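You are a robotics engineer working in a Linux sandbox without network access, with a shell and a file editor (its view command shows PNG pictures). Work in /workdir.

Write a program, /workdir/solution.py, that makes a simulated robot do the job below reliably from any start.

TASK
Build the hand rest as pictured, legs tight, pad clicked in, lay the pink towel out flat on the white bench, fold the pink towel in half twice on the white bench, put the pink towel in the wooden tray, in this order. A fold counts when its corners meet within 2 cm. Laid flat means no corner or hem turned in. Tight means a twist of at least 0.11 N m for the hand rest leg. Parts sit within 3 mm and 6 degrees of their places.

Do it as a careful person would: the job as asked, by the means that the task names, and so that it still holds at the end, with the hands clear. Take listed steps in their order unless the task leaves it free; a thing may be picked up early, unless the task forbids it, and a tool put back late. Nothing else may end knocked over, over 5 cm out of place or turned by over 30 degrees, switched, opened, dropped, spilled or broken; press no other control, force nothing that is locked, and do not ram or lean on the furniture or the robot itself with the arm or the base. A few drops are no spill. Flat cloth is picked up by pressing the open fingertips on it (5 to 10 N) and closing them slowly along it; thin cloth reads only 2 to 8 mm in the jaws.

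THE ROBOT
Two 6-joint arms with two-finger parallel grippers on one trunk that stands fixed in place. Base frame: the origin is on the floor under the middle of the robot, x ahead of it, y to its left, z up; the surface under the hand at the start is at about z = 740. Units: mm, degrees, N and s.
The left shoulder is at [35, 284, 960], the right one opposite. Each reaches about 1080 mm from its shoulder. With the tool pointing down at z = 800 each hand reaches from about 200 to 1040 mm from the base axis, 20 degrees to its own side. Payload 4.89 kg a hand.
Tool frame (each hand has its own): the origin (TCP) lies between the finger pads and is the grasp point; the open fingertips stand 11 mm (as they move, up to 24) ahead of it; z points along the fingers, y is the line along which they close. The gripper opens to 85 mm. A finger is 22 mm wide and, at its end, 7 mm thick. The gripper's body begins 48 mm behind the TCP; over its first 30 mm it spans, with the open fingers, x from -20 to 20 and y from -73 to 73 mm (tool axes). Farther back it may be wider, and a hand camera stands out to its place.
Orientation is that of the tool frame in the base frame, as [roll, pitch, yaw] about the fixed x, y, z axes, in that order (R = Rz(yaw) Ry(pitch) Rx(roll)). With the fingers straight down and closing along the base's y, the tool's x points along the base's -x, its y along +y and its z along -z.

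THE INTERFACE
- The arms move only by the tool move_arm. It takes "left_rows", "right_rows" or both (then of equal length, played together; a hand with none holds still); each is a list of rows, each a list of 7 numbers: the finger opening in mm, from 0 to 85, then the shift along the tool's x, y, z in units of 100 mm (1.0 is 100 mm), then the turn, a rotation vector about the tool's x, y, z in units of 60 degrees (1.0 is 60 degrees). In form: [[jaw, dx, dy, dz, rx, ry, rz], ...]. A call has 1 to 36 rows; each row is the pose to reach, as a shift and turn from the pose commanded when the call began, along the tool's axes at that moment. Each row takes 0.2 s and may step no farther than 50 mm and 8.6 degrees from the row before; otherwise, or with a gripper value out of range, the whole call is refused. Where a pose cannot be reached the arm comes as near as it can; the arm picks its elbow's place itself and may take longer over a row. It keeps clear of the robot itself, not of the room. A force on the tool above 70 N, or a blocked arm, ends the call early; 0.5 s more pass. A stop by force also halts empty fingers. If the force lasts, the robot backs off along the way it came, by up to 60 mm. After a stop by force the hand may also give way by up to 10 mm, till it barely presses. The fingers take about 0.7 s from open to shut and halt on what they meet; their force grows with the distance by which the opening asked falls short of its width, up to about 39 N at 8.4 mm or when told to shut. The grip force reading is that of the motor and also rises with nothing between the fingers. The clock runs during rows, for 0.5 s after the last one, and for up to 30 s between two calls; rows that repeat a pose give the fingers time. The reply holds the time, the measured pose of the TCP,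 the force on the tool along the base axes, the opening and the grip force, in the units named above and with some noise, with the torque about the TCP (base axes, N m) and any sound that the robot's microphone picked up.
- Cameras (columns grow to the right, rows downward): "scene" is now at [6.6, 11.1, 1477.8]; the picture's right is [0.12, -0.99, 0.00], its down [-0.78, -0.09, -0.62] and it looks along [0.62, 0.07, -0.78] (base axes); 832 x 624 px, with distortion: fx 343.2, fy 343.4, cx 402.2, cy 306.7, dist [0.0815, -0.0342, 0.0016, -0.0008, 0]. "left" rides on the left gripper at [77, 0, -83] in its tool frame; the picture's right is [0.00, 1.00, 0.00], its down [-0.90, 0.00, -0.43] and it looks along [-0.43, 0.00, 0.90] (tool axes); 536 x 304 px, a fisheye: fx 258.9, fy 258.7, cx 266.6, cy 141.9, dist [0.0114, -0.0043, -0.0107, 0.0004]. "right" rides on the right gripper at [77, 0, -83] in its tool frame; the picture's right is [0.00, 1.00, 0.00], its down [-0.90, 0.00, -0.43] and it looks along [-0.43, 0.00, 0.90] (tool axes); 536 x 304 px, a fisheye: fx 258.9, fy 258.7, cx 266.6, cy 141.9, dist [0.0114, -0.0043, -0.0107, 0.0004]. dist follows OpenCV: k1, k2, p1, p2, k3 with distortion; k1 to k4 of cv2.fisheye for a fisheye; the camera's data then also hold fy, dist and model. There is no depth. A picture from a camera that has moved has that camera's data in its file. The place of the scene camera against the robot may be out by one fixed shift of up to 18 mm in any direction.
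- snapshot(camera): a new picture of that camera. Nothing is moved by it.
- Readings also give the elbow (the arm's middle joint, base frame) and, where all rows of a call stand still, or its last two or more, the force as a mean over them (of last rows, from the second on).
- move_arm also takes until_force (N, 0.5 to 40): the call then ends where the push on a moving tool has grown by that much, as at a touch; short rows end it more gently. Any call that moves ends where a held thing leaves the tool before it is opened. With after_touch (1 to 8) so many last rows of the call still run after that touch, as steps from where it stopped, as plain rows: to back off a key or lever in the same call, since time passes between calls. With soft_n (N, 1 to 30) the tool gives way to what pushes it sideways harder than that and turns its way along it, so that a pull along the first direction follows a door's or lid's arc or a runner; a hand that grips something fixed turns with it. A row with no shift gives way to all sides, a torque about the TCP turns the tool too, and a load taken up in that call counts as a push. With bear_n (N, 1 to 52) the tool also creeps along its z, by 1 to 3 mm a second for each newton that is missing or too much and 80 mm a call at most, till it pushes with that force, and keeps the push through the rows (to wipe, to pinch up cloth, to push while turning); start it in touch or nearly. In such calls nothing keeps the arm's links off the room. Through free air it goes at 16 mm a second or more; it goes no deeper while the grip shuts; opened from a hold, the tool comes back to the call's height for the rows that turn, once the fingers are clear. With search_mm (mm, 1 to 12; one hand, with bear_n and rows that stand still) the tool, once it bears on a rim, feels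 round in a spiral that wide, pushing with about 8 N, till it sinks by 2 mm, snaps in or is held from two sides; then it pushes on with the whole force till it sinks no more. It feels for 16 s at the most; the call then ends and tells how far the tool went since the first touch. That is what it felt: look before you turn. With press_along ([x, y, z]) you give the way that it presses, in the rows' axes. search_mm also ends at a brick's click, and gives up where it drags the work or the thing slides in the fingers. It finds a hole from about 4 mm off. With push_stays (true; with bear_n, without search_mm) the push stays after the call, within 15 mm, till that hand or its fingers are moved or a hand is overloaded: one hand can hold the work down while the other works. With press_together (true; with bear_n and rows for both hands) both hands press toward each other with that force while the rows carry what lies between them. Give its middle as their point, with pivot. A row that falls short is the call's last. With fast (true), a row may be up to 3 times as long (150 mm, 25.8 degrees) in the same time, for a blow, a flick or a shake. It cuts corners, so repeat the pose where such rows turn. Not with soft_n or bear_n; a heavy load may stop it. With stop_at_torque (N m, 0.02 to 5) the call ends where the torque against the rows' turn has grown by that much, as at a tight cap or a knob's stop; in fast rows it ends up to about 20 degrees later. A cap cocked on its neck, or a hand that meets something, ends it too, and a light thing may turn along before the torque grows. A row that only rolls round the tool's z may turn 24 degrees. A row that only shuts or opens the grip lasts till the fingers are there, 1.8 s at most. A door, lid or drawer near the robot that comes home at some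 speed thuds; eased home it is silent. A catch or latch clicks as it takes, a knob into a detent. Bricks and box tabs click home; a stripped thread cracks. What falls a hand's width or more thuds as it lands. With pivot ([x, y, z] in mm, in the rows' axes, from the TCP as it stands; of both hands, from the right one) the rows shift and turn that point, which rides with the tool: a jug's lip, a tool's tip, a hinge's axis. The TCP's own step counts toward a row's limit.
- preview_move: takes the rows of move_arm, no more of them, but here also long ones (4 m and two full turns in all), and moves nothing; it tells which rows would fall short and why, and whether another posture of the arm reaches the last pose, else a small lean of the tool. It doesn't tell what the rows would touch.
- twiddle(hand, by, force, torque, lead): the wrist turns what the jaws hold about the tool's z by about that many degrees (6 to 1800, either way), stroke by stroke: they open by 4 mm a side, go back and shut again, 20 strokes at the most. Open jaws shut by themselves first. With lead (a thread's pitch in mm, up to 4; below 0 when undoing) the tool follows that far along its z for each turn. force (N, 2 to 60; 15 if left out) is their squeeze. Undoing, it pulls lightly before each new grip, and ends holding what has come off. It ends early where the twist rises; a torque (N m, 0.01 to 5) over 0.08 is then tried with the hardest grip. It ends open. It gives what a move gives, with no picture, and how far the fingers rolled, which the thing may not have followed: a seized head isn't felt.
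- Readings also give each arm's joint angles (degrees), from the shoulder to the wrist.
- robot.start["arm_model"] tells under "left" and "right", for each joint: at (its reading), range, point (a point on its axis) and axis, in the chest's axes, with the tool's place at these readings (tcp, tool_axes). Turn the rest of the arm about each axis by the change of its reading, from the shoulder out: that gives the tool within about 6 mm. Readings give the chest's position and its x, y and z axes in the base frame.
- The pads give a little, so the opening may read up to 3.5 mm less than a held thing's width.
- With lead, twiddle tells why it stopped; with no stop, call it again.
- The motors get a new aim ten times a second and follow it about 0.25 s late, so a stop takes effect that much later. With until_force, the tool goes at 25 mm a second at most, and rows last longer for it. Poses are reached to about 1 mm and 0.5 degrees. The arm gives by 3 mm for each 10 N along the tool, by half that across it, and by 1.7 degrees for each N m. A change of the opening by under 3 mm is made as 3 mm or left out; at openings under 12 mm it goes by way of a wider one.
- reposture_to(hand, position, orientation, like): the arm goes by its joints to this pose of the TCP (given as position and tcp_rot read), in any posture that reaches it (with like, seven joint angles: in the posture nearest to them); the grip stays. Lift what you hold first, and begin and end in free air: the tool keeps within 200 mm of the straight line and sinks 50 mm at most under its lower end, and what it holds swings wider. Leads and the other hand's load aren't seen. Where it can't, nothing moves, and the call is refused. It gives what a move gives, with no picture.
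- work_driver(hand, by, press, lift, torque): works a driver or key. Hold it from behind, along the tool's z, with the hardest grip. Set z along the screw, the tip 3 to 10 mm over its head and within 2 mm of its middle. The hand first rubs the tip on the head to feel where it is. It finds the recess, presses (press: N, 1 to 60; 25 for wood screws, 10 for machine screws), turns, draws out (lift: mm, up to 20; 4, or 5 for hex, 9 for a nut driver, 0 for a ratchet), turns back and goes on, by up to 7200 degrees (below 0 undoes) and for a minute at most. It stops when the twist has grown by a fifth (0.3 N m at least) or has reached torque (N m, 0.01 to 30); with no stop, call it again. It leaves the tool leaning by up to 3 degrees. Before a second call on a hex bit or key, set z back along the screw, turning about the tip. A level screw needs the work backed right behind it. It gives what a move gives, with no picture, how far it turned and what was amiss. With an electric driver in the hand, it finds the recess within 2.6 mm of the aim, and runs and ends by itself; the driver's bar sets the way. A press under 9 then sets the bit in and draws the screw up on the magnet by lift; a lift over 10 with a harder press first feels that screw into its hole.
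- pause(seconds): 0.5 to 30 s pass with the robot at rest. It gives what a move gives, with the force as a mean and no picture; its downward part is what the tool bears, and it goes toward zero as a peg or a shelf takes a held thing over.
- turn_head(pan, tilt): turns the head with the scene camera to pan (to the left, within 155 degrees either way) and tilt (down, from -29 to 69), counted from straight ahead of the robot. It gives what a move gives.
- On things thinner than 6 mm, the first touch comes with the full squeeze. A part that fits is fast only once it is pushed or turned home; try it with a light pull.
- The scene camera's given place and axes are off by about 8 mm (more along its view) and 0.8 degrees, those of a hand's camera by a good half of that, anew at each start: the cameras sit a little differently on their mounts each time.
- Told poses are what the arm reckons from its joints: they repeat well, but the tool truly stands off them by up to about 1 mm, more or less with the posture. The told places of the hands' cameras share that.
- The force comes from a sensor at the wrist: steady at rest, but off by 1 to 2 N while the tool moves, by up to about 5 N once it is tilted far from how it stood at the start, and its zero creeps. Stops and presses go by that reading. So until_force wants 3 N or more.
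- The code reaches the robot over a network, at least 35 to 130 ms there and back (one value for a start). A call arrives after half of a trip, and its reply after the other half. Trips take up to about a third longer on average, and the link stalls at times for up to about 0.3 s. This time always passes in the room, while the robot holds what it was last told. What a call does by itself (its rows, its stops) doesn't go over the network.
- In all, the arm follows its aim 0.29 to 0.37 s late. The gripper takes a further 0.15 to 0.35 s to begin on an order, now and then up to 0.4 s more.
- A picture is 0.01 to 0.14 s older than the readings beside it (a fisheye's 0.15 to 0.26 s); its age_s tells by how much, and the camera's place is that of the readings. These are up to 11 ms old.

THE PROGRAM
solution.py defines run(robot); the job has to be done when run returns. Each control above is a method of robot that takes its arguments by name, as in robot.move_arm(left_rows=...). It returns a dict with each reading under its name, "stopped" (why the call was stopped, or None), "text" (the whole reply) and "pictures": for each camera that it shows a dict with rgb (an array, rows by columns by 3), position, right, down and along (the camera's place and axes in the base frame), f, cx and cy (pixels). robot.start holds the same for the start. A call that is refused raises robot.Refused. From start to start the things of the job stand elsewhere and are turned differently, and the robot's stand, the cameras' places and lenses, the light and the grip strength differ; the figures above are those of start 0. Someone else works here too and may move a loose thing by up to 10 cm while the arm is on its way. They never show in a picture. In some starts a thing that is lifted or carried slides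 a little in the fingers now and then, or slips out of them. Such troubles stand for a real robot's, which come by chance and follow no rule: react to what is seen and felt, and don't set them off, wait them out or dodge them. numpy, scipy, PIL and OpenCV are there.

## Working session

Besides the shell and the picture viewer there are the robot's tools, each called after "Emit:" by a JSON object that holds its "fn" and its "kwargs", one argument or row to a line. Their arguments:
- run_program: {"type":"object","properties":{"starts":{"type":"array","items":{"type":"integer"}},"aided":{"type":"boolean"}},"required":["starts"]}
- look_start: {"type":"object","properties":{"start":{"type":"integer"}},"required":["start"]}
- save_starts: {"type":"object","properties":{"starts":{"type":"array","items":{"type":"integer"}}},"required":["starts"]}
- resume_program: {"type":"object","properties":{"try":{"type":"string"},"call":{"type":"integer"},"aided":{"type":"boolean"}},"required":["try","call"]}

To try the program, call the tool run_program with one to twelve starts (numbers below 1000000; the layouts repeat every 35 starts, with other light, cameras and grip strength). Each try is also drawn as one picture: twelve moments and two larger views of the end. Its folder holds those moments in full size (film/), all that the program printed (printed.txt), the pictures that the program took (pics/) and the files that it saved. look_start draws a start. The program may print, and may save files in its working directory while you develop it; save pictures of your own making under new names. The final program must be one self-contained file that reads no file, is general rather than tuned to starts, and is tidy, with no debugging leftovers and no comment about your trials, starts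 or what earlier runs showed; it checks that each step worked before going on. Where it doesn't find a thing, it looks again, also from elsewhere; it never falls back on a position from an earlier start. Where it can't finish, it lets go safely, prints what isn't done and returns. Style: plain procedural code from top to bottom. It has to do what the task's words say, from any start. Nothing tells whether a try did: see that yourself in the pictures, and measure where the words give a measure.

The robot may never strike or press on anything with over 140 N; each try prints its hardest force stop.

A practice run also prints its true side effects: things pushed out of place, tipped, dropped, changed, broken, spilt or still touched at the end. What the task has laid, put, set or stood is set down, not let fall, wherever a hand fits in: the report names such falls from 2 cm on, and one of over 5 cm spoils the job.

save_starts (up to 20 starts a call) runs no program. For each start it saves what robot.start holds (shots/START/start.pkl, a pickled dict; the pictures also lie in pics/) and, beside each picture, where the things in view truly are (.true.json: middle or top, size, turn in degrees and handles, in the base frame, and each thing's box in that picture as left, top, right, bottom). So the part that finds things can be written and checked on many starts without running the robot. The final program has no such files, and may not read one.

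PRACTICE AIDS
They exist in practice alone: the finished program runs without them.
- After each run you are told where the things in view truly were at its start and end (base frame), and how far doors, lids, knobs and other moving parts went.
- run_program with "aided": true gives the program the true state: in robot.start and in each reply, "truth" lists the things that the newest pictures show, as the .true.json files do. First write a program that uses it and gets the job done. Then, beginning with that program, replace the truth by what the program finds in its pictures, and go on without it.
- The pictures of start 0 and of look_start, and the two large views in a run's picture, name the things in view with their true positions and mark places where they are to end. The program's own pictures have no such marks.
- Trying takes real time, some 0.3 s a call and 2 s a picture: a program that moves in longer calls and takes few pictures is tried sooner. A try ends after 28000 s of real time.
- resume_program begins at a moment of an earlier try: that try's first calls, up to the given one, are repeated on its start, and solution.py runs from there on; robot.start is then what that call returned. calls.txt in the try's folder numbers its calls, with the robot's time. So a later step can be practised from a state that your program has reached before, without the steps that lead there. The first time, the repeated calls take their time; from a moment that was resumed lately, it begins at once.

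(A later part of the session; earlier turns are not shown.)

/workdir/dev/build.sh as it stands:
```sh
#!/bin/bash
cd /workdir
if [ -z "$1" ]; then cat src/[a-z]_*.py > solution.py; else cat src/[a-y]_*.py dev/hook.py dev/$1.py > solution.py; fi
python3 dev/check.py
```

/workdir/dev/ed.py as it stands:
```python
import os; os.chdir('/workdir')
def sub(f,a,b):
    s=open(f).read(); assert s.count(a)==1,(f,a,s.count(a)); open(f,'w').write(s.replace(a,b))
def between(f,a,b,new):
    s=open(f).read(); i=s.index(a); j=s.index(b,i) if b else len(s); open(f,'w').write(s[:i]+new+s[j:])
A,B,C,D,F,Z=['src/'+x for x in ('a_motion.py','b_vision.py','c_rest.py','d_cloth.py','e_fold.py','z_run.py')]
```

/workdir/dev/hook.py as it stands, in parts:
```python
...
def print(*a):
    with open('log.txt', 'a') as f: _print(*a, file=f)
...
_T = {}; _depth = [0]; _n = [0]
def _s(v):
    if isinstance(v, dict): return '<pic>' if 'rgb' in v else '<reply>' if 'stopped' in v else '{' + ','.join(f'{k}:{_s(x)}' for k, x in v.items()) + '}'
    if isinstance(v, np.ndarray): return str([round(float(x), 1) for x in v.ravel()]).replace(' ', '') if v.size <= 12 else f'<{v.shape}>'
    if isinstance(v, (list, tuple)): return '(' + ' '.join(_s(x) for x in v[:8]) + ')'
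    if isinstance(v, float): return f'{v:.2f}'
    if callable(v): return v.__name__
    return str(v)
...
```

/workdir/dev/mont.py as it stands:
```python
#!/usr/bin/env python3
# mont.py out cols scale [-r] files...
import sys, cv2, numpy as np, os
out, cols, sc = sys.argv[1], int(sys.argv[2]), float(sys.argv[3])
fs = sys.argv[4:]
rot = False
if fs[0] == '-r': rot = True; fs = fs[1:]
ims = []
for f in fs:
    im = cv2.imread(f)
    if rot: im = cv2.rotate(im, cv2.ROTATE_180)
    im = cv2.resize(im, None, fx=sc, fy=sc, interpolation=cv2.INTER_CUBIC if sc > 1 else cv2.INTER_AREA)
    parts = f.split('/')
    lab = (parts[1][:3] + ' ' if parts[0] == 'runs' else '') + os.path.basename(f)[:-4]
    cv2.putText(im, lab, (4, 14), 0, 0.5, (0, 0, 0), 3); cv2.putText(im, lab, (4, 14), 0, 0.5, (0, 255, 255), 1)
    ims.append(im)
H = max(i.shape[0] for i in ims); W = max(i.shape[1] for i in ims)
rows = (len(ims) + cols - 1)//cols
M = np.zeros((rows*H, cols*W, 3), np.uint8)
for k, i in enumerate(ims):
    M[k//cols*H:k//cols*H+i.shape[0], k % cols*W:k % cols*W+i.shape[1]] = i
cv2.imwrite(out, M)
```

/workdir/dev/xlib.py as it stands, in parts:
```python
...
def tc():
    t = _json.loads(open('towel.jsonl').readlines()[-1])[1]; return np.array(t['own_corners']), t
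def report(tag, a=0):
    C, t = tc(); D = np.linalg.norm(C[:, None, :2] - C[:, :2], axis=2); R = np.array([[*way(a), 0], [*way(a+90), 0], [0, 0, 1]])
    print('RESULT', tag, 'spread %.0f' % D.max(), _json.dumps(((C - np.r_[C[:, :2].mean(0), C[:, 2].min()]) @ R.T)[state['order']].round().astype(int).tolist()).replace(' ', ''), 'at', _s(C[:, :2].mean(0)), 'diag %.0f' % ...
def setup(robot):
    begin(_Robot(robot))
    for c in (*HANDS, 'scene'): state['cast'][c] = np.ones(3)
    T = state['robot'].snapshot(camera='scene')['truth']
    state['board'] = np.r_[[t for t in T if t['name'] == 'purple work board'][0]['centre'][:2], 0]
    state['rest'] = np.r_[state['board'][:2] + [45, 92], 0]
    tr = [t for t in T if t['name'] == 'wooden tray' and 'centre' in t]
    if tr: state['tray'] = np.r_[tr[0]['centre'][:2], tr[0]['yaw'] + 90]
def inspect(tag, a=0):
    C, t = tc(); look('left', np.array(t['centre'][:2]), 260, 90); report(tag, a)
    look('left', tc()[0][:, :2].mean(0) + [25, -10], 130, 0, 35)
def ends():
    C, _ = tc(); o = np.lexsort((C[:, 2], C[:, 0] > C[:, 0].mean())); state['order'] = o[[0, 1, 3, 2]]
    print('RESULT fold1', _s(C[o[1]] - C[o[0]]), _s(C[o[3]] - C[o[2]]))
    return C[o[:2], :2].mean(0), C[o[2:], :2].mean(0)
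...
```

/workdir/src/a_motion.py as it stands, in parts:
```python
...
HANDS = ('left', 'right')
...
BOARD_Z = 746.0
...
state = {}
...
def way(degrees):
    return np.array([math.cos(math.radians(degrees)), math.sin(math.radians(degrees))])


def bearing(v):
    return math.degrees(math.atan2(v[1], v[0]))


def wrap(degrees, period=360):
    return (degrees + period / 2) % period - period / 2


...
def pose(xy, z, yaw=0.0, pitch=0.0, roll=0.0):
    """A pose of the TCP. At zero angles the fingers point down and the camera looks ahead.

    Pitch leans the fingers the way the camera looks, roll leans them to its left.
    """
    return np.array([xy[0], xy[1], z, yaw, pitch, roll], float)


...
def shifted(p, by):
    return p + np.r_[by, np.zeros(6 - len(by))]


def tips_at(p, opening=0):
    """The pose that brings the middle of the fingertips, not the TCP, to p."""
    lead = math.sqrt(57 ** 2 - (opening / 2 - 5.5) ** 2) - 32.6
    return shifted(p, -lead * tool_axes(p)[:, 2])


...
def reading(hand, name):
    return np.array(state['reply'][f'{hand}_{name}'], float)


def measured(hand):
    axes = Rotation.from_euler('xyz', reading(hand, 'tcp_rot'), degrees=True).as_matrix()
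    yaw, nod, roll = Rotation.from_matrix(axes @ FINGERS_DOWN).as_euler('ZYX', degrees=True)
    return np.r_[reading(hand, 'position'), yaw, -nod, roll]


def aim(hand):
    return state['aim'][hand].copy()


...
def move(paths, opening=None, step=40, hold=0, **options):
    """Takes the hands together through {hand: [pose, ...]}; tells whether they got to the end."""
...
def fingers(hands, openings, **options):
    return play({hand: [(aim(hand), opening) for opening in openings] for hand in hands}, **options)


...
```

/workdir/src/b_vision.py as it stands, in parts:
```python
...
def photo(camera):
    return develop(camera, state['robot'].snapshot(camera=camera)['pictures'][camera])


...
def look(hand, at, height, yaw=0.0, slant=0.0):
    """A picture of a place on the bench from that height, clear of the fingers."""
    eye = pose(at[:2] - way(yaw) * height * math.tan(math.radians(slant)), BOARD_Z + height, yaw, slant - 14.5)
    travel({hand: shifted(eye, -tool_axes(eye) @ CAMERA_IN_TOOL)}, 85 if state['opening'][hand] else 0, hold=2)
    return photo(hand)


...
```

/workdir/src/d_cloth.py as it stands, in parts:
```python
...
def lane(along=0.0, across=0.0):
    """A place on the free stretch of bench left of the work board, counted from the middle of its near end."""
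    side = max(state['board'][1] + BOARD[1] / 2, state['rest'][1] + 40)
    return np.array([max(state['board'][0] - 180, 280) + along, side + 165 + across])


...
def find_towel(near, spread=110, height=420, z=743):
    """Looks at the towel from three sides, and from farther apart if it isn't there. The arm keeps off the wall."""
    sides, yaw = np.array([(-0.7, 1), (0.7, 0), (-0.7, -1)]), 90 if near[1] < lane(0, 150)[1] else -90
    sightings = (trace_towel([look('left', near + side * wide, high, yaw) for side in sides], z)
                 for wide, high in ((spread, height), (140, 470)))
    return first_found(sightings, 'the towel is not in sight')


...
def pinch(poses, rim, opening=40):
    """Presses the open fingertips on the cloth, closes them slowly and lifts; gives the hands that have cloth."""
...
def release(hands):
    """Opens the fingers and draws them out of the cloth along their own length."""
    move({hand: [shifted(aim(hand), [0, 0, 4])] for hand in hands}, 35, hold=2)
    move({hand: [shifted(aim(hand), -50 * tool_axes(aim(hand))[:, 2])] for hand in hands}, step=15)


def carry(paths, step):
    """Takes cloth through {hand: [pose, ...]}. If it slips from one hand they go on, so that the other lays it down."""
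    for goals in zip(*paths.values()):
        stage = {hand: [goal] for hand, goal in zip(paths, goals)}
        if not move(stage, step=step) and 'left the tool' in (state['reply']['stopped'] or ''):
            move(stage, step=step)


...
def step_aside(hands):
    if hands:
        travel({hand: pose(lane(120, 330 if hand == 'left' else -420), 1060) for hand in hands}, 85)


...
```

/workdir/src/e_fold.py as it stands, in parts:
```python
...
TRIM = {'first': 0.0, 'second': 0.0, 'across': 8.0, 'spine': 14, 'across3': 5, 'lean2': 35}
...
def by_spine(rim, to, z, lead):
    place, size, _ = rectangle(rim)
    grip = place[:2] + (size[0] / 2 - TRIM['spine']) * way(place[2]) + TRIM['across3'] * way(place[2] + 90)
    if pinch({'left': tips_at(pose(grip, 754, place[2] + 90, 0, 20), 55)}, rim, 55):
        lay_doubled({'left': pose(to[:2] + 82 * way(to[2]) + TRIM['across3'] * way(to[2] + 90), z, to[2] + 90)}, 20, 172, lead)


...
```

```bash
cd /workdir; bash dev/L 018_start5 220; ls runs/018_start5/pics; cat runs/017_start5/calls.txt | sed -n 95,125p | cut -c1-120
```

```text
TRUE hand rest deck [545.0, -247.0, 754.0] 0.0 0
TRUE hand rest leg [415.0, -151.0, 780.0] -154.0 0
TRUE hand rest leg [362.0, -260.0, 780.0] 89.0 0
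TRUE wrist pad [476.0, -326.0, 762.0] -179.0 0
TRUE towel [[318,156,748],[694,155,754],[696,151,743],[319,148,743]] [767.0, 0.51]
TRUE purple work board [500.0, -245.0, 747.0] -90.0 0
TRUE hand rest base [545.0, -153.0, 756.0] 0.0 0
#1 t226 {'seconds': 0.5} 
RESULT fold1 [-1.0,8.0,5.0] [-2.0,4.0,11.0]
TRUE wooden tray [475.0, 437.0, 754.0] -104.0 0
TRUE towel [[318,156,748],[695,155,749],[696,151,743],[319,148,743]] [765.0, 0.51]
#4 t233 {'until_force': 5} l [675.3,138.0,773.8] F[-1.1,0.8,0.2] w40.5 r [675.6,28.2,773.3] F[0.6,0.2,1.0] w40.0 
TRUE towel [[336,158,749],[680,151,749],[677,147,743],[336,151,743]] [765.0, 0.48]
#5 t238 {'bear_n': 6} l [675.0,136.2,771.4] F[-1.3,0.6,6.3] w8.7 r [675.7,30.0,771.1] F[-0.7,0.1,7.4] w8.7 
TRUE towel [[343,159,749],[679,152,786],[677,148,780],[344,151,743]] [801.0, 0.47]
pinch ({left:[675.0,138.8,773.8,90.2,-15.0,0.0],right:[675.3,27.6,773.3,90.2,19.0,0.0]} None 40) -> (left right)
TRUE towel [[343,159,749],[629,152,836],[627,148,830],[344,151,743]] [850.0, 0.4]
TRUE towel [[343,159,749],[538,151,880],[537,147,875],[344,151,743]] [894.0, 0.3]
TRUE towel [[343,159,749],[458,154,860],[460,148,853],[344,151,743]] [876.0, 0.27]
TRUE towel [[343,159,749],[458,154,860],[461,148,853],[344,151,743]] [876.0, 0.27]
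TRUE towel [[343,159,749],[458,154,860],[460,148,853],[344,151,743]] [876.0, 0.27]
TRUE towel [[343,159,749],[411,157,801],[414,150,793],[344,151,743]] [815.0, 0.26]
TRUE towel [[335,158,750],[382,158,770],[386,151,763],[335,151,744]] [785.0, 0.26]
TRUE towel [[332,159,749],[360,158,797],[396,155,774],[333,151,743]] [797.0, 0.26]
TRUE towel [[332,159,749],[329,157,763],[393,153,777],[333,151,744]] [782.0, 0.26]
TRUE towel [[332,159,749],[329,157,763],[393,153,776],[333,151,744]] [782.0, 0.26]
RESULT fold2 spread 64 [[-14,-4,0],[-15,4,5],[-18,2,19],[46,-2,32]] at [346.8,155.0] diag 143 0.26 782.0
TRUE towel [[332,159,748],[329,157,760],[392,141,782],[333,151,743]] [783.0, 0.26]
#23 t269 {'until_force': 5} l [371.2,130.6,778.3] F[0.3,-0.1,2.3] w43.9 
TRUE towel [[342,157,750],[343,147,758],[391,144,773],[342,151,744]] [785.0, 0.24]
#24 t273 {'bear_n': 6} l [371.2,131.2,777.2] F[1.3,-1.6,5.9] w8.5 
TRUE towel [[326,167,748],[349,144,768],[391,145,811],[326,159,743]] [820.0, 0.25]
pinch ({left:[370.7,130.9,778.0,52.9,0.0,0.0]} None 44) -> (left)
TRUE towel [[326,167,748],[396,107,839],[438,108,881],[326,159,743]] [890.0, 0.26]
TRUE towel [[377,165,750],[452,66,970],[495,66,1012],[376,158,744]] [1021.0, 0.19]
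TRUE towel [[484,141,750],[571,15,955],[613,16,996],[483,133,744]] [1005.0, 0.22]
TRUE towel [[484,141,749],[571,14,919],[613,16,960],[483,133,743]] [969.0, 0.24]
TRUE towel [[484,141,749],[504,59,876],[546,61,917],[483,133,743]] [927.0, 0.23]
TRUE towel [[484,141,749],[417,117,798],[459,119,841],[482,133,743]] [850.0, 0.26]
TRUE towel [[464,150,747],[375,146,743],[418,148,782],[462,143,743]] [792.0, 0.3]
TRUE towel [[464,150,747],[357,175,747],[400,165,779],[463,143,743]] [779.0, 0.33]
TRUE towel [[464,150,747],[357,175,747],[370,179,750],[463,143,743]] [769.0, 0.33]
RESULT carry spread 111 [[50,-19,0],[50,-12,4],[-56,13,4],[-44,17,7]] at [413.5,161.8] diag 132 0.33 769.0
132_left.json
132_left.png
134_scene.json
134_scene.png
143_left.json
143_left.png
144_scene.json
144_scene.png
147_left.json
147_left.png
153_left.json
153_left.png
155_left.json
155_left.png
172_left.json
172_left.png
174_left.json
174_left.png
95 203.5 s move_arm
96 205.4 s move_arm
97 206.7 s move_arm
98 208.5 s move_arm
99 209.8 s move_arm
100 211.3 s move_arm
101 215.3 s move_arm
102 219.6 s move_arm
103 219.8 s snapshot
104 221.9 s move_arm
105 222.1 s snapshot
106 224.3 s move_arm
107 224.4 s snapshot
108 227.9 s move_arm
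109 228.0 s snapshot
110 230.1 s move_arm
111 233.8 s move_arm
112 235.2 s move_arm
113 238.1 s move_arm
114 241.3 s move_arm
115 242.4 s move_arm
116 244.7 s move_arm
117 246.9 s move_arm
118 248.6 s move_arm
119 249.9 s move_arm
120 251.7 s move_arm
121 253.0 s move_arm
122 256.2 s move_arm
123 256.3 s snapshot
124 258.4 s move_arm
125 258.6 s snapshot
```

View /workdir/runs/018_start5/film.png

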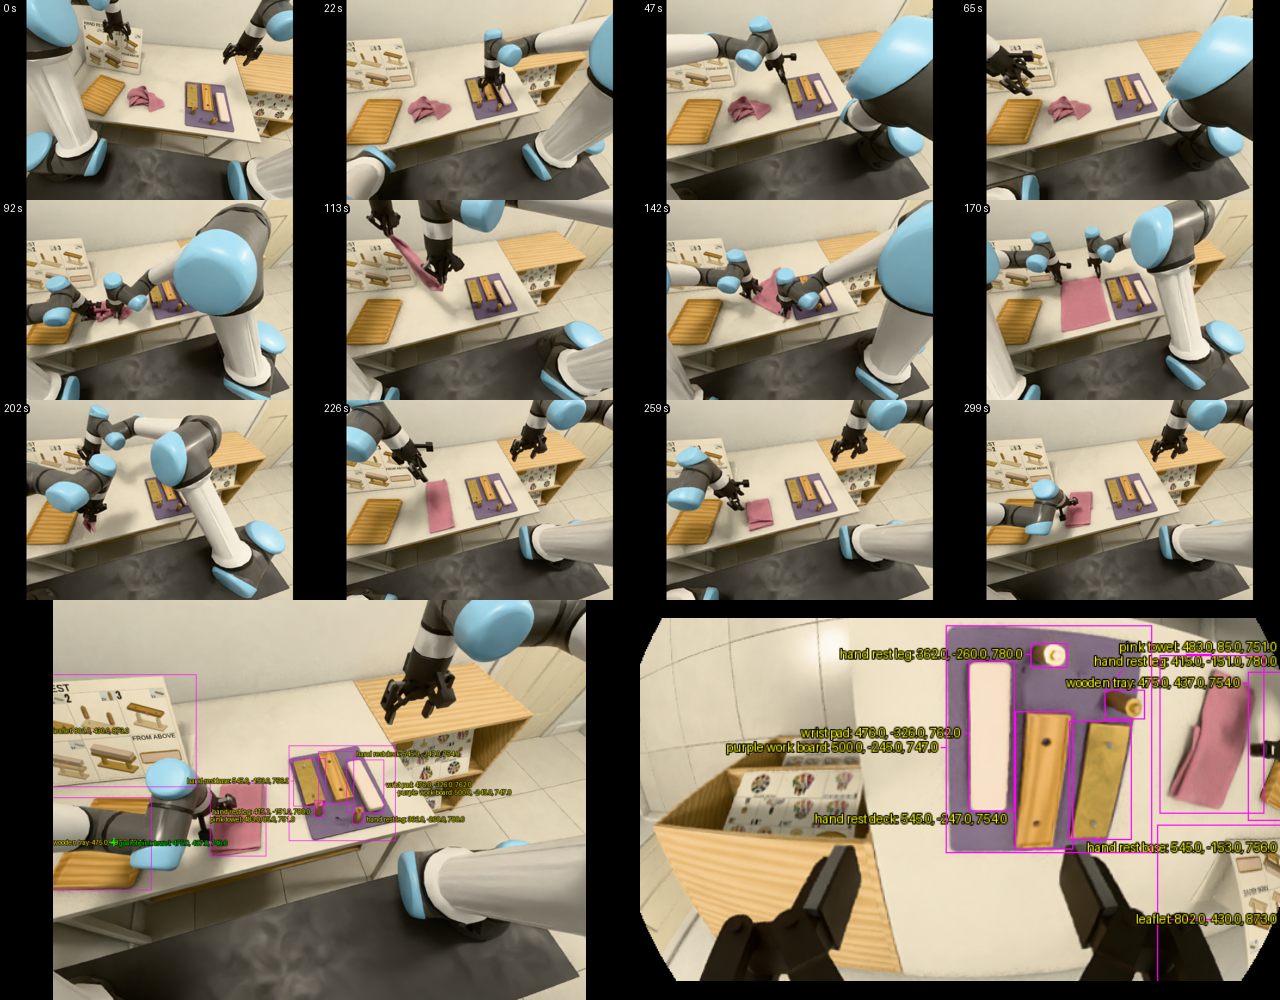

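```bash
cd /workdir; P=runs/018_start5/pics; python3 dev/mont.py w/m.png 2 1.2 $P/143_left.png $P/147_left.png $P/153_left.png $P/155_left.png $P/172_left.png $P/174_left.png
```

```text
(no output)
```

View /workdir/w/m.png

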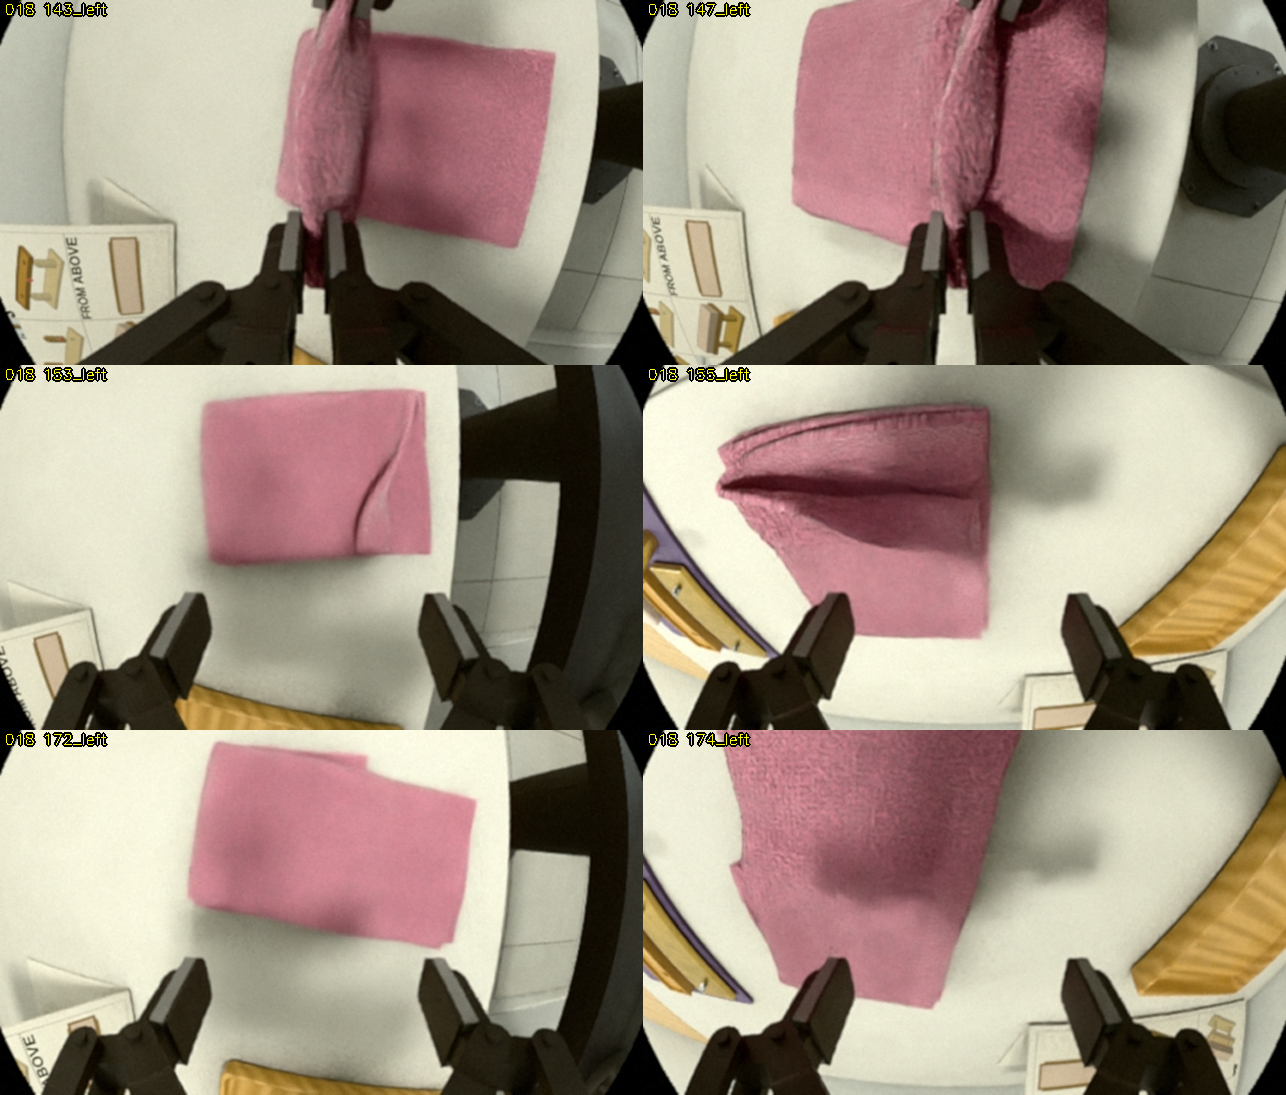

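```bash
cd /workdir; python3 - <<'E'
exec(open('dev/ed.py').read())
sub('dev/xlib.py', "    if tr: state['tray'] = np.r_[tr[0]['centre'][:2], tr[0]['yaw'] + 90]\n", "")
open('dev/xlib.py','a').write('''def tray():
    k = _T['wooden tray'][-1]; return np.r_[k[:2], wrap(k[4] + 90, 180)]
''')
E
cat > dev/X <<'E'
#!/bin/bash
# usage: X name < body
cd /workdir; (cat dev/xlib.py; cat) > dev/$1.py; bash dev/build.sh $1
E
bash dev/X x2 <<'E'
def run(robot):
    setup(robot)
    ends(); o = state['order']
    for name, b, s, w, yaw in (('across', 14, 14, 36, 90), ('across', 9, 14, 36, 90), ('across', 4, 14, 36, 90), ('side', 8, 16, 40, 0), ('diag', 14, 14, 36, 45), ('side', 8, 10, 36, 0)):
        C, _ = tc(); far = C[o[2:], :2].min(0)
        pinch({'left': tips_at(pose(far - [b, s], 750, yaw), w)}, None, w)
        move({'left': [shifted(aim('left'), [-10, 0, 25])]}, step=15)
        C, _ = tc(); tip = measured('left')[:3] - [0, 0, 24]
        print('RESULT', name, b, s, w, 'width', reading('left', 'width'), _s(C[o[2]] - tip), _s(C[o[3]] - tip)); photo('left')
        move({'left': [shifted(aim('left'), [12, 0, -35])]}, step=15); release(['left'])
        C, _ = tc(); print('RESULT   after', _s(C[o[2]]), _s(C[o[3]]))
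E
```

```text
unused: ['survey', 'build_hand_rest', 'find_towel', 'lies_flat', 'spread_out', 'fold_lengthwise', 'fold_across', 'put_in_tray', 'inspect', 'corner_carry', 'tray'] | lines 1013
```

Emit:
{"fn": "resume_program", "kwargs": {
  "try": "017_start5",
  "call": 107,
  "aided": true
}}

```text
start 5: the program ran to its end; ended at 329 s after 56 calls; force stops 0; side effects: none; picture: runs/019_start5/film.png
truly, at the start (base frame, mm): hand rest deck middle [545.0, -247.0, 754.0], turned 0.0 degrees; hand rest leg middle [415.0, -151.0, 780.0], turned -154.0 degrees; hand rest leg middle [362.0, -260.0, 780.0], turned 89.0 degrees; wrist pad middle [476.0, -326.0, 762.0], turned -179.0 degrees; pink towel middle [467.0, 148.0, 768.0], its own corners [[403.0, 237.0, 743.0], [520.0, 153.0, 743.0], [387.0, 107.0, 743.0], [473.0, 269.0, 746.0]], 22% lying open; white bench top [695.0, 90.0, 740.0], turned 90.0 degrees; wooden tray top [475.0, 437.0, 746.0], turned -104.0 degrees; leaflet middle [802.0, 430.0, 873.0], turned -96.0 degrees; purple work board middle [500.0, -245.0, 747.0], turned -90.0 degrees; hand rest base middle [545.0, -153.0, 756.0], turned 0.0 degrees; wooden tray middle [475.0, 437.0, 754.0], turned -104.0 degrees
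truly, at the end (base frame, mm): hand rest deck middle [545.0, -247.0, 754.0], turned 0.0 degrees; hand rest leg middle [415.0, -151.0, 780.0], turned -154.0 degrees; hand rest leg middle [362.0, -260.0, 780.0], turned 89.0 degrees; wrist pad middle [476.0, -326.0, 762.0], turned -179.0 degrees; pink towel middle [578.0, 130.0, 746.0], its own corners [[388.0, 174.0, 749.0], [751.0, 222.0, 762.0], [744.0, 224.0, 756.0], [388.0, 166.0, 743.0]], 50% lying open; white bench top [695.0, 90.0, 740.0], turned 90.0 degrees; wooden tray top [475.0, 437.0, 746.0], turned -104.0 degrees; leaflet middle [823.0, 433.0, 873.0], turned -91.0 degrees; purple work board middle [500.0, -245.0, 747.0], turned -90.0 degrees; wooden tray middle [475.0, 437.0, 754.0], turned -104.0 degrees; hand rest base middle [545.0, -153.0, 756.0], turned 0.0 degrees
```

```bash
cd /workdir; bash dev/R 019; python3 dev/mont.py w/m.png 3 0.9 $(ls runs/019_start5/pics/*left.png | tail -6)
```

```text
## 5 spans: 
fold1 [-1.0,8.0,5.0] [-2.0,4.0,11.0]
across 14 14 36 width 6.9 [-0.4,13.7,27.1] [3.6,17.7,-4.9]
  after [709.0,165.0,758.0] [709.0,166.0,743.0]
across 9 14 36 width 2.8 [0.2,10.9,23.2] [35.2,14.9,-64.8]
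  after [728.0,167.0,757.0] [726.0,166.0,743.0]
across 4 14 36 width 2.8 [0.3,14.6,16.3] [28.3,16.6,-65.7]
  after [746.0,169.0,757.0] [741.0,169.0,743.0]
side 8 16 40 width 7.1 [15.0,2.7,7.3] [9.0,3.7,-4.7]
  after [750.0,189.0,752.0] [741.0,193.0,743.0]
diag 14 14 36 width 3.7 [17.7,16.8,4.1] [25.7,24.8,-64.9]
  after [750.0,195.0,755.0] [746.0,198.0,743.0]
side 8 10 36 width 6.0 [7.9,1.4,8.1] [2.9,3.4,-4.9]
  after [751.0,222.0,762.0] [744.0,224.0,756.0]
```

View /workdir/w/m.png

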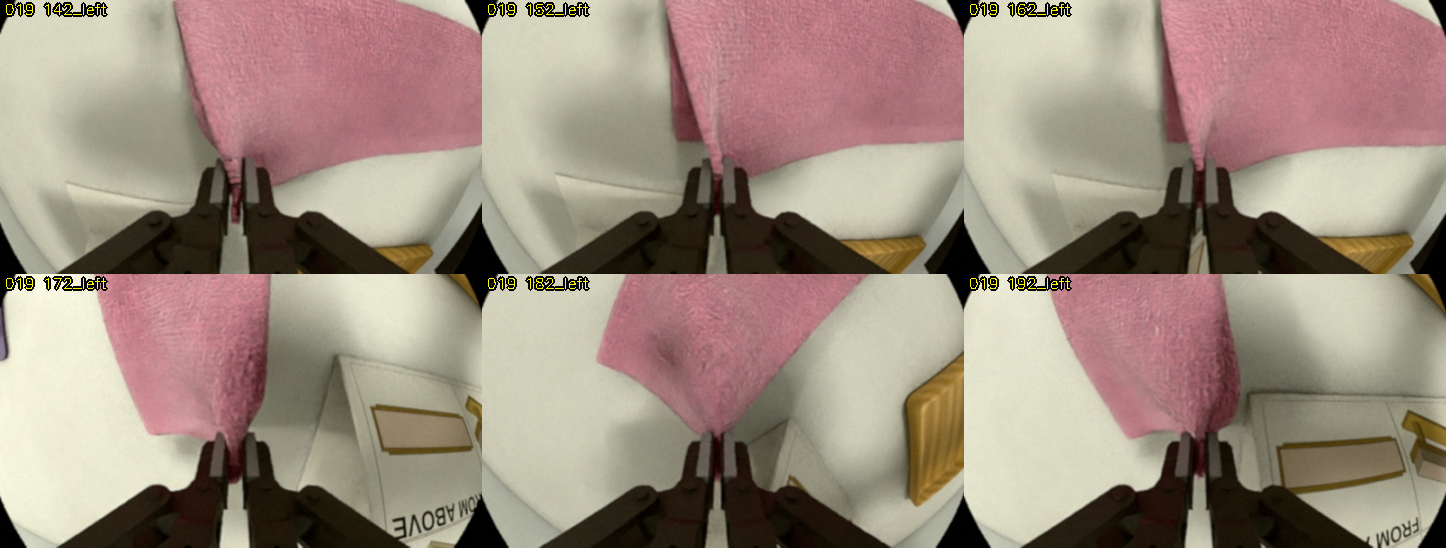

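```bash
cd /workdir; bash dev/X x3 <<'E'
def run(robot):
    setup(robot)
    near, far = ends(); a = bearing(far - near); u, v = way(a), way(a + 90)
    def P(x, z, r, origin, w=0, back=0):
        return {'left': tips_at(pose(origin + x * u - 20 * v, z, a, r, 0), w), 'right': tips_at(pose(origin + (x + back) * u - 122 * v, z, a - 90, -19, r), w)}
    pinch(P(-3, 752, 0, far, 40, -14), None, 40)
    def go(*pp): carry({h: [q[h] for q in pp] for h in HANDS}, 18)
    go(P(-60, 835, 0, far, 0, -12), P(-150, 885, 0, far, 0, -6), P(-240, 865, 20, far)); photo('left')
    near = tc()[0][state['order'][:2], :2].mean(0)
    go(P(45, 805, 30, near, 0, 12), P(12, 768, 30, near, 0, 20)); photo('left')
    release(HANDS); step_aside(['right']); inspect('fold2')
    rim = find_towel(lane(130, 45), 50, 330, 748); TRIM['across3'] = 25
    by_spine(rim, tray(), BOARD_Z, 60); look('left', tray(), 260, 0); report('tray', tray()[2])
E
```

```text
unused: ['survey', 'build_hand_rest', 'lies_flat', 'spread_out', 'fold_lengthwise', 'fold_across', 'put_in_tray', 'corner_carry'] | lines 1015
```

Emit:
{"fn": "resume_program", "kwargs": {
  "try": "017_start5",
  "call": 107,
  "aided": true
}}

```text
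start 5: the program ran to its end; ended at 307 s after 40 calls; force stops 0; side effects: none; picture: runs/020_start5/film.png
truly, at the start (base frame, mm): hand rest deck middle [545.0, -247.0, 754.0], turned 0.0 degrees; hand rest leg middle [415.0, -151.0, 780.0], turned -154.0 degrees; hand rest leg middle [362.0, -260.0, 780.0], turned 89.0 degrees; wrist pad middle [476.0, -326.0, 762.0], turned -179.0 degrees; pink towel middle [467.0, 148.0, 768.0], its own corners [[403.0, 237.0, 743.0], [520.0, 153.0, 743.0], [387.0, 107.0, 743.0], [473.0, 269.0, 746.0]], 22% lying open; white bench top [695.0, 90.0, 740.0], turned 90.0 degrees; wooden tray top [475.0, 437.0, 746.0], turned -104.0 degrees; leaflet middle [802.0, 430.0, 873.0], turned -96.0 degrees; purple work board middle [500.0, -245.0, 747.0], turned -90.0 degrees; hand rest base middle [545.0, -153.0, 756.0], turned 0.0 degrees; wooden tray middle [475.0, 437.0, 754.0], turned -104.0 degrees
truly, at the end (base frame, mm): hand rest deck middle [545.0, -247.0, 754.0], turned 0.0 degrees; hand rest leg middle [415.0, -151.0, 780.0], turned -154.0 degrees; hand rest leg middle [362.0, -260.0, 780.0], turned 89.0 degrees; wrist pad middle [476.0, -326.0, 762.0], turned -179.0 degrees; pink towel middle [498.0, 438.0, 758.0], its own corners [[460.0, 531.0, 751.0], [413.0, 533.0, 752.0], [435.0, 536.0, 761.0], [468.0, 516.0, 749.0]], 28% lying open; white bench top [695.0, 90.0, 740.0], turned 90.0 degrees; wooden tray top [475.0, 437.0, 746.0], turned -104.0 degrees; wooden tray middle [475.0, 437.0, 754.0], turned -104.0 degrees; leaflet middle [802.0, 430.0, 873.0], turned -96.0 degrees; purple work board middle [500.0, -245.0, 747.0], turned -90.0 degrees; hand rest base middle [545.0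, -153.0, 756.0], turned 0.0 degrees
```

```bash
cd /workdir; bash dev/L 020_start5 130 | tail -n +10; ls runs/020_start5/pics/*left.png | sed -n '2,5p;$p' | xargs python3 dev/mont.py w/m.png 3 0.9
```

```text
TRUE wooden tray [475.0, 437.0, 754.0] -104.0 0
TRUE towel [[318,156,748],[695,155,749],[696,151,743],[319,148,743]] [765.0, 0.52]
#4 t233 {'until_force': 5} l [692.4,132.2,774.6] F[-0.2,0.2,-0.1] w40.5 r [678.6,23.3,773.1] F[0.5,0.1,0.6] w40.0 
TRUE towel [[327,149,749],[692,134,743],[694,133,742],[328,141,743]] [766.0, 0.48]
#5 t237 {'bear_n': 6} l [692.2,130.9,769.3] F[0.0,-3.4,6.1] w8.1 r [678.2,27.5,769.9] F[0.0,3.6,5.9] w7.6 
TRUE towel [[331,147,749],[692,134,781],[694,132,779],[332,139,743]] [796.0, 0.47]
pinch ({left:[692.1,133.0,774.5,0.2,0.0,0.0],right:[678.3,23.6,773.3,-89.8,-19.0,0.0]} None 40) -> (left right)
TRUE towel [[331,147,749],[634,133,833],[637,132,831],[332,139,743]] [848.0, 0.4]
TRUE towel [[331,147,749],[545,134,883],[548,132,882],[332,139,743]] [899.0, 0.29]
TRUE towel [[331,147,749],[456,135,864],[459,133,863],[332,139,743]] [877.0, 0.25]
TRUE towel [[330,147,748],[379,125,804],[382,123,804],[331,139,743]] [816.0, 0.24]
TRUE towel [[311,143,745],[346,124,767],[349,122,767],[314,135,742]] [779.0, 0.23]
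TRUE towel [[309,137,748],[324,137,790],[343,129,767],[312,130,743]] [790.0, 0.23]
TRUE towel [[309,138,748],[268,118,735],[282,123,750],[311,131,743]] [770.0, 0.28]
TRUE towel [[309,138,748],[268,118,735],[281,123,750],[311,131,743]] [770.0, 0.28]
RESULT fold2 spread 46 [[19,4,8],[17,11,13],[-24,-10,0],[-11,-5,15]] at [292.2,127.5] diag 158 0.28 770.0
rectangle () -> ([390.4,85.9,15.0] [183.4,129.3] 16.68)
TRUE towel [[309,138,748],[268,118,735],[281,123,750],[311,131,743]] [769.0, 0.28]
#28 t279 {'until_force': 5} l [465.8,131.8,772.8] F[-1.5,-0.2,1.0] w55.2 
TRUE towel [[324,148,748],[281,130,744],[297,134,754],[326,140,743]] [777.0, 0.26]
#29 t283 {'bear_n': 6} l [463.6,131.2,771.0] F[-3.1,-0.5,9.9] w16.1 
TRUE towel [[334,152,748],[291,133,747],[307,138,755],[337,145,743]] [813.0, 0.24]
pinch ({left:[465.6,131.9,772.8,105.0,0.0,20.0]}  55) -> (left)
TRUE towel [[442,187,854],[422,175,817],[413,180,844],[472,180,847]] [1004.0, 0.09]
TRUE towel [[349,555,853],[329,553,816],[325,564,844],[375,536,849]] [1005.0, 0.09]
TRUE towel [[348,556,809],[332,553,771],[325,564,799],[376,536,804]] [960.0, 0.09]
TRUE towel [[454,523,765],[346,551,764],[366,554,779],[466,505,758]] [917.0, 0.17]
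TRUE towel [[444,533,749],[386,541,751],[407,543,757],[461,515,749]] [848.0, 0.23]
TRUE towel [[460,531,751],[413,532,752],[435,535,762],[468,516,749]] [788.0, 0.26]
TRUE towel [[460,531,751],[413,533,752],[435,536,761],[469,516,749]] [792.0, 0.26]
TRUE towel [[460,531,751],[413,533,752],[435,536,761],[468,516,749]] [776.0, 0.28]
lay_doubled ({left:[560.6,441.4,746.0,76.0,0.0,0.0]} 20 172 60) -> True
RESULT tray spread 58 [[26,-7,0],[15,6,2],[-31,-4,3],[-10,5,12]] at [444.0,529.0] diag 121 0.28 776.0
```

View /workdir/w/m.png

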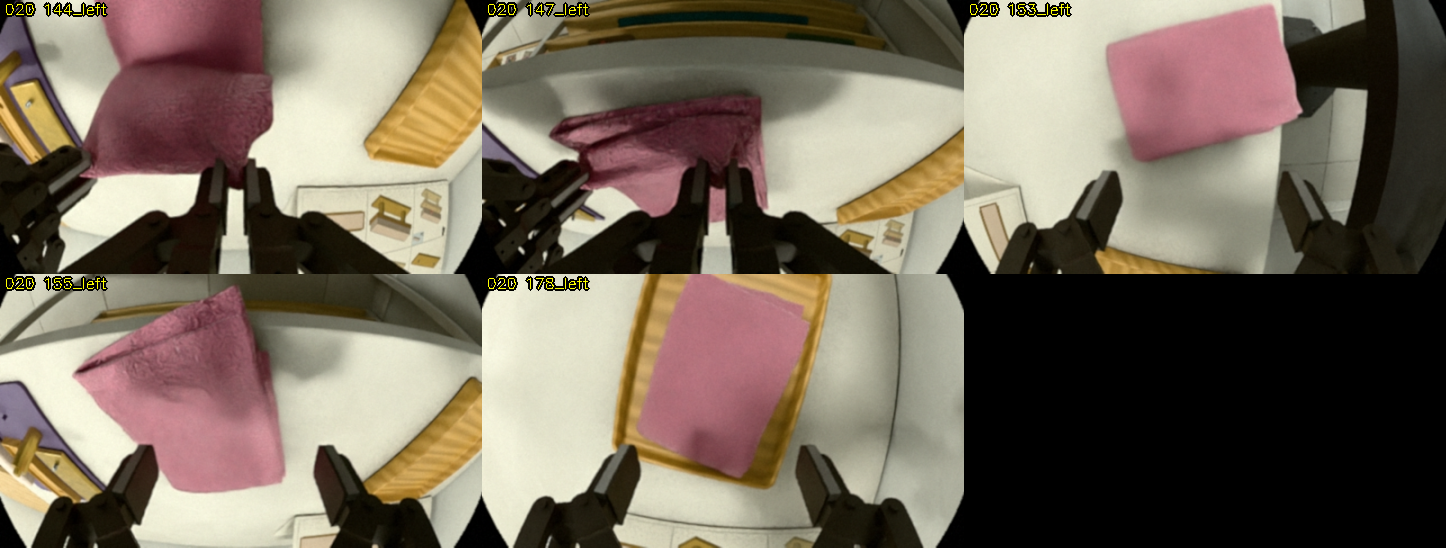

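```bash
cd /workdir; cat >> dev/xlib.py <<'E'
def classic(pick=-15, drop=30, off=62, z=772, dy=6):
    near, far = ends(); a = bearing(far - near); u, v = way(a), way(a + 90)
    def P(x, z, r, origin, w=0, back=0, dy=0, rr=None):
        return {'left': tips_at(pose(origin + x * u + (dy - 20) * v, z, a, r, 0), w), 'right': tips_at(pose(origin + (x + back) * u + (dy - 122) * v, z, a - 90, -19, max(r, 0)), w)}
    pinch(P(-3, 752, pick, far, 40, -14), None, 40)
    def go(*pp): carry({h: [q[h] for q in pp] for h in HANDS}, 18)
    go(P(-60, 835, 0, far, 0, -12), P(-150, 870, 10, far, 0, -6), P(-230, 850, drop, far)); photo('left')
    near = tc()[0][state['order'][:2], :2].mean(0)
    go(P(off + 25, z + 30, drop, near, 0, 0, dy), P(off, z, drop, near, 0, 0, dy)); photo('left')
    release(HANDS); step_aside(['right']); inspect('fold2')
E
bash dev/X x4 <<'E'
def run(robot):
    setup(robot); classic()
    for name, b, s, w, yaw, roll in (('side', 14, 28, 70, 0, -8), ('across', 28, 16, 70, 90, -8)):
        C, _ = tc(); c = np.array([C[:, 0].mean(), C[:, 1].mean()])
        pinch({'left': tips_at(pose(c + [b, -s], 750, yaw, 0, roll), w)}, None, w)
        move({'left': [shifted(aim('left'), [5, -5, 25])]}, step=15)
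        C, _ = tc(); tip = measured('left')[:3] - [0, 0, 24]
        print('RESULT', name, b, s, w, 'width', reading('left', 'width'), *[_s(C[k] - tip) for k in state['order']]); photo('left')
        move({'left': [shifted(aim('left'), [-5, 5, -45])]}, step=15); fingers(['left'], [w] * 3); move({'left': [shifted(aim('left'), [0, 0, 50])]}, step=15)
        inspect(name)
E
```

```text
unused: ['survey', 'build_hand_rest', 'find_towel', 'lies_flat', 'spread_out', 'fold_lengthwise', 'fold_across', 'put_in_tray', 'corner_carry', 'tray'] | lines 1022
```

Emit:
{"fn": "resume_program", "kwargs": {
  "try": "017_start5",
  "call": 107,
  "aided": true
}}

```text
start 5: the program ran to its end; ended at 318 s after 46 calls; force stops 0; side effects: none; picture: runs/021_start5/film.png
truly, at the start (base frame, mm): hand rest deck middle [545.0, -247.0, 754.0], turned 0.0 degrees; hand rest leg middle [415.0, -151.0, 780.0], turned -154.0 degrees; hand rest leg middle [362.0, -260.0, 780.0], turned 89.0 degrees; wrist pad middle [476.0, -326.0, 762.0], turned -179.0 degrees; pink towel middle [467.0, 148.0, 768.0], its own corners [[403.0, 237.0, 743.0], [520.0, 153.0, 743.0], [387.0, 107.0, 743.0], [473.0, 269.0, 746.0]], 22% lying open; white bench top [695.0, 90.0, 740.0], turned 90.0 degrees; wooden tray top [475.0, 437.0, 746.0], turned -104.0 degrees; leaflet middle [802.0, 430.0, 873.0], turned -96.0 degrees; purple work board middle [500.0, -245.0, 747.0], turned -90.0 degrees; hand rest base middle [545.0, -153.0, 756.0], turned 0.0 degrees; wooden tray middle [475.0, 437.0, 754.0], turned -104.0 degrees
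truly, at the end (base frame, mm): hand rest deck middle [545.0, -247.0, 754.0], turned 0.0 degrees; hand rest leg middle [415.0, -151.0, 780.0], turned -154.0 degrees; hand rest leg middle [362.0, -260.0, 780.0], turned 89.0 degrees; wrist pad middle [476.0, -326.0, 762.0], turned -179.0 degrees; pink towel middle [380.0, 105.0, 752.0], its own corners [[274.0, 164.0, 744.0], [287.0, 157.0, 756.0], [302.0, 161.0, 764.0], [283.0, 167.0, 741.0]], 27% lying open; white bench top [695.0, 90.0, 740.0], turned 90.0 degrees; wooden tray top [475.0, 437.0, 746.0], turned -104.0 degrees; wooden tray middle [475.0, 437.0, 754.0], turned -104.0 degrees; purple work board middle [500.0, -245.0, 747.0], turned -90.0 degrees; hand rest base middle [545.0, -153.0, 756.0], turned 0.0 degrees
```

```bash
cd /workdir; bash dev/L 021_start5 130 | tail -n +12; ls runs/021_start5/pics/*left.png | tail -9 | xargs python3 dev/mont.py w/m.png 3 0.9
```

```text
#4 t233 {'until_force': 5} l [698.4,132.3,774.0] F[-1.4,-0.2,0.3] w40.5 r [678.4,23.3,773.3] F[1.1,0.3,0.6] w40.0 
TRUE towel [[326,149,749],[693,134,742],[695,132,742],[327,141,743]] [766.0, 0.48]
#5 t237 {'bear_n': 6} l [695.7,130.5,768.2] F[-0.7,-5.5,5.2] w8.7 r [678.3,27.2,769.6] F[0.4,4.5,6.8] w7.6 
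TRUE towel [[329,147,749],[692,133,780],[695,132,780],[330,140,743]] [797.0, 0.47]
pinch ({left:[697.9,133.0,773.8,0.2,-15.0,0.0],right:[678.3,23.6,773.3,-89.8,-19.0,0.0]} None 40) -> (left right)
TRUE towel [[329,147,749],[638,133,832],[641,131,833],[330,140,743]] [847.0, 0.41]
TRUE towel [[329,147,749],[549,133,869],[552,132,871],[330,140,743]] [883.0, 0.31]
TRUE towel [[329,147,749],[470,134,850],[472,132,852],[330,140,743]] [861.0, 0.28]
TRUE towel [[329,147,748],[422,131,803],[424,130,805],[330,140,743]] [813.0, 0.27]
TRUE towel [[323,144,749],[397,131,772],[399,130,775],[325,137,743]] [783.0, 0.26]
TRUE towel [[323,144,749],[397,131,772],[399,130,775],[324,137,743]] [783.0, 0.26]
TRUE towel [[323,145,749],[380,145,794],[392,135,790],[324,137,743]] [794.0, 0.26]
TRUE towel [[323,145,750],[328,141,761],[341,141,767],[324,137,744]] [776.0, 0.27]
RESULT fold2 spread 18 [[-5,-4,0],[-6,4,6],[-1,0,17],[12,0,23]] at [329.0,141.0] diag 151 0.27 776.0
TRUE towel [[323,144,748],[329,143,753],[341,141,768],[324,136,744]] [775.0, 0.27]
#22 t269 {'until_force': 5} l [343.0,115.3,766.5] F[-0.3,0.1,0.8] w70.4 
TRUE towel [[328,116,753],[330,119,760],[343,120,778],[330,114,751]] [791.0, 0.22]
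#23 t274 {'bear_n': 6} l [344.0,114.3,772.1] F[-1.2,-2.3,11.3] w14.7 
TRUE towel [[327,117,789],[329,120,796],[342,120,814],[329,114,787]] [827.0, 0.21]
pinch ({left:[343.0,115.3,766.0,0.0,0.0,-8.0]} None 70) -> (left)
TRUE towel [[333,112,814],[335,115,821],[347,116,839],[334,109,811]] [852.0, 0.18]
RESULT side 14 28 70 width 13.6 [-14.4,-1.5,2.3] [-15.4,1.5,5.3] [-13.4,4.5,12.3] [-1.4,5.5,30.3]
TRUE towel [[333,112,814],[335,115,821],[347,116,839],[334,109,811]] [851.0, 0.18]
TRUE towel [[328,116,769],[330,119,777],[342,120,795],[329,114,767]] [807.0, 0.21]
TRUE towel [[314,165,748],[327,146,780],[333,143,787],[317,164,743]] [787.0, 0.25]
TRUE towel [[314,165,748],[320,157,755],[330,155,761],[317,164,743]] [776.0, 0.25]
RESULT side spread 19 [[-3,4,0],[-6,5,5],[0,-3,12],[10,-5,18]] at [320.2,160.2] diag 146 0.25 776.0
TRUE towel [[313,165,745],[319,157,756],[332,156,762],[316,164,742]] [771.0, 0.26]
#35 t298 {'until_force': 5} l [346.6,144.1,766.8] F[0.7,-0.1,2.2] w70.4 
TRUE towel [[342,166,745],[340,155,776],[346,154,794],[345,165,744]] [794.0, 0.22]
#36 t303 {'bear_n': 6} l [346.4,144.0,773.2] F[1.4,1.2,10.7] w16.8 
TRUE towel [[343,166,781],[341,155,812],[347,154,831],[346,165,781]] [831.0, 0.21]
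pinch ({left:[346.0,144.2,766.0,90.0,0.0,-8.0]} None 70) -> (left)
TRUE towel [[347,160,806],[345,150,837],[351,149,856],[350,159,806]] [856.0, 0.19]
RESULT across 28 16 70 width 15.2 [-0.5,20.2,-4.5] [-3.5,21.2,-4.5] [-5.5,11.2,26.5] [0.5,10.2,45.5]
TRUE towel [[343,166,761],[341,155,792],[346,154,811],[346,165,761]] [811.0, 0.22]
TRUE towel [[312,169,764],[313,150,802],[326,154,801],[307,170,750]] [802.0, 0.25]
TRUE towel [[274,164,744],[287,157,756],[302,161,764],[283,167,741]] [770.0, 0.27]
RESULT across spread 28 [[-4,5,0],[-12,2,3],[0,-5,15],[16,-1,23]] at [286.5,162.2] diag 149 0.27 770.0
```

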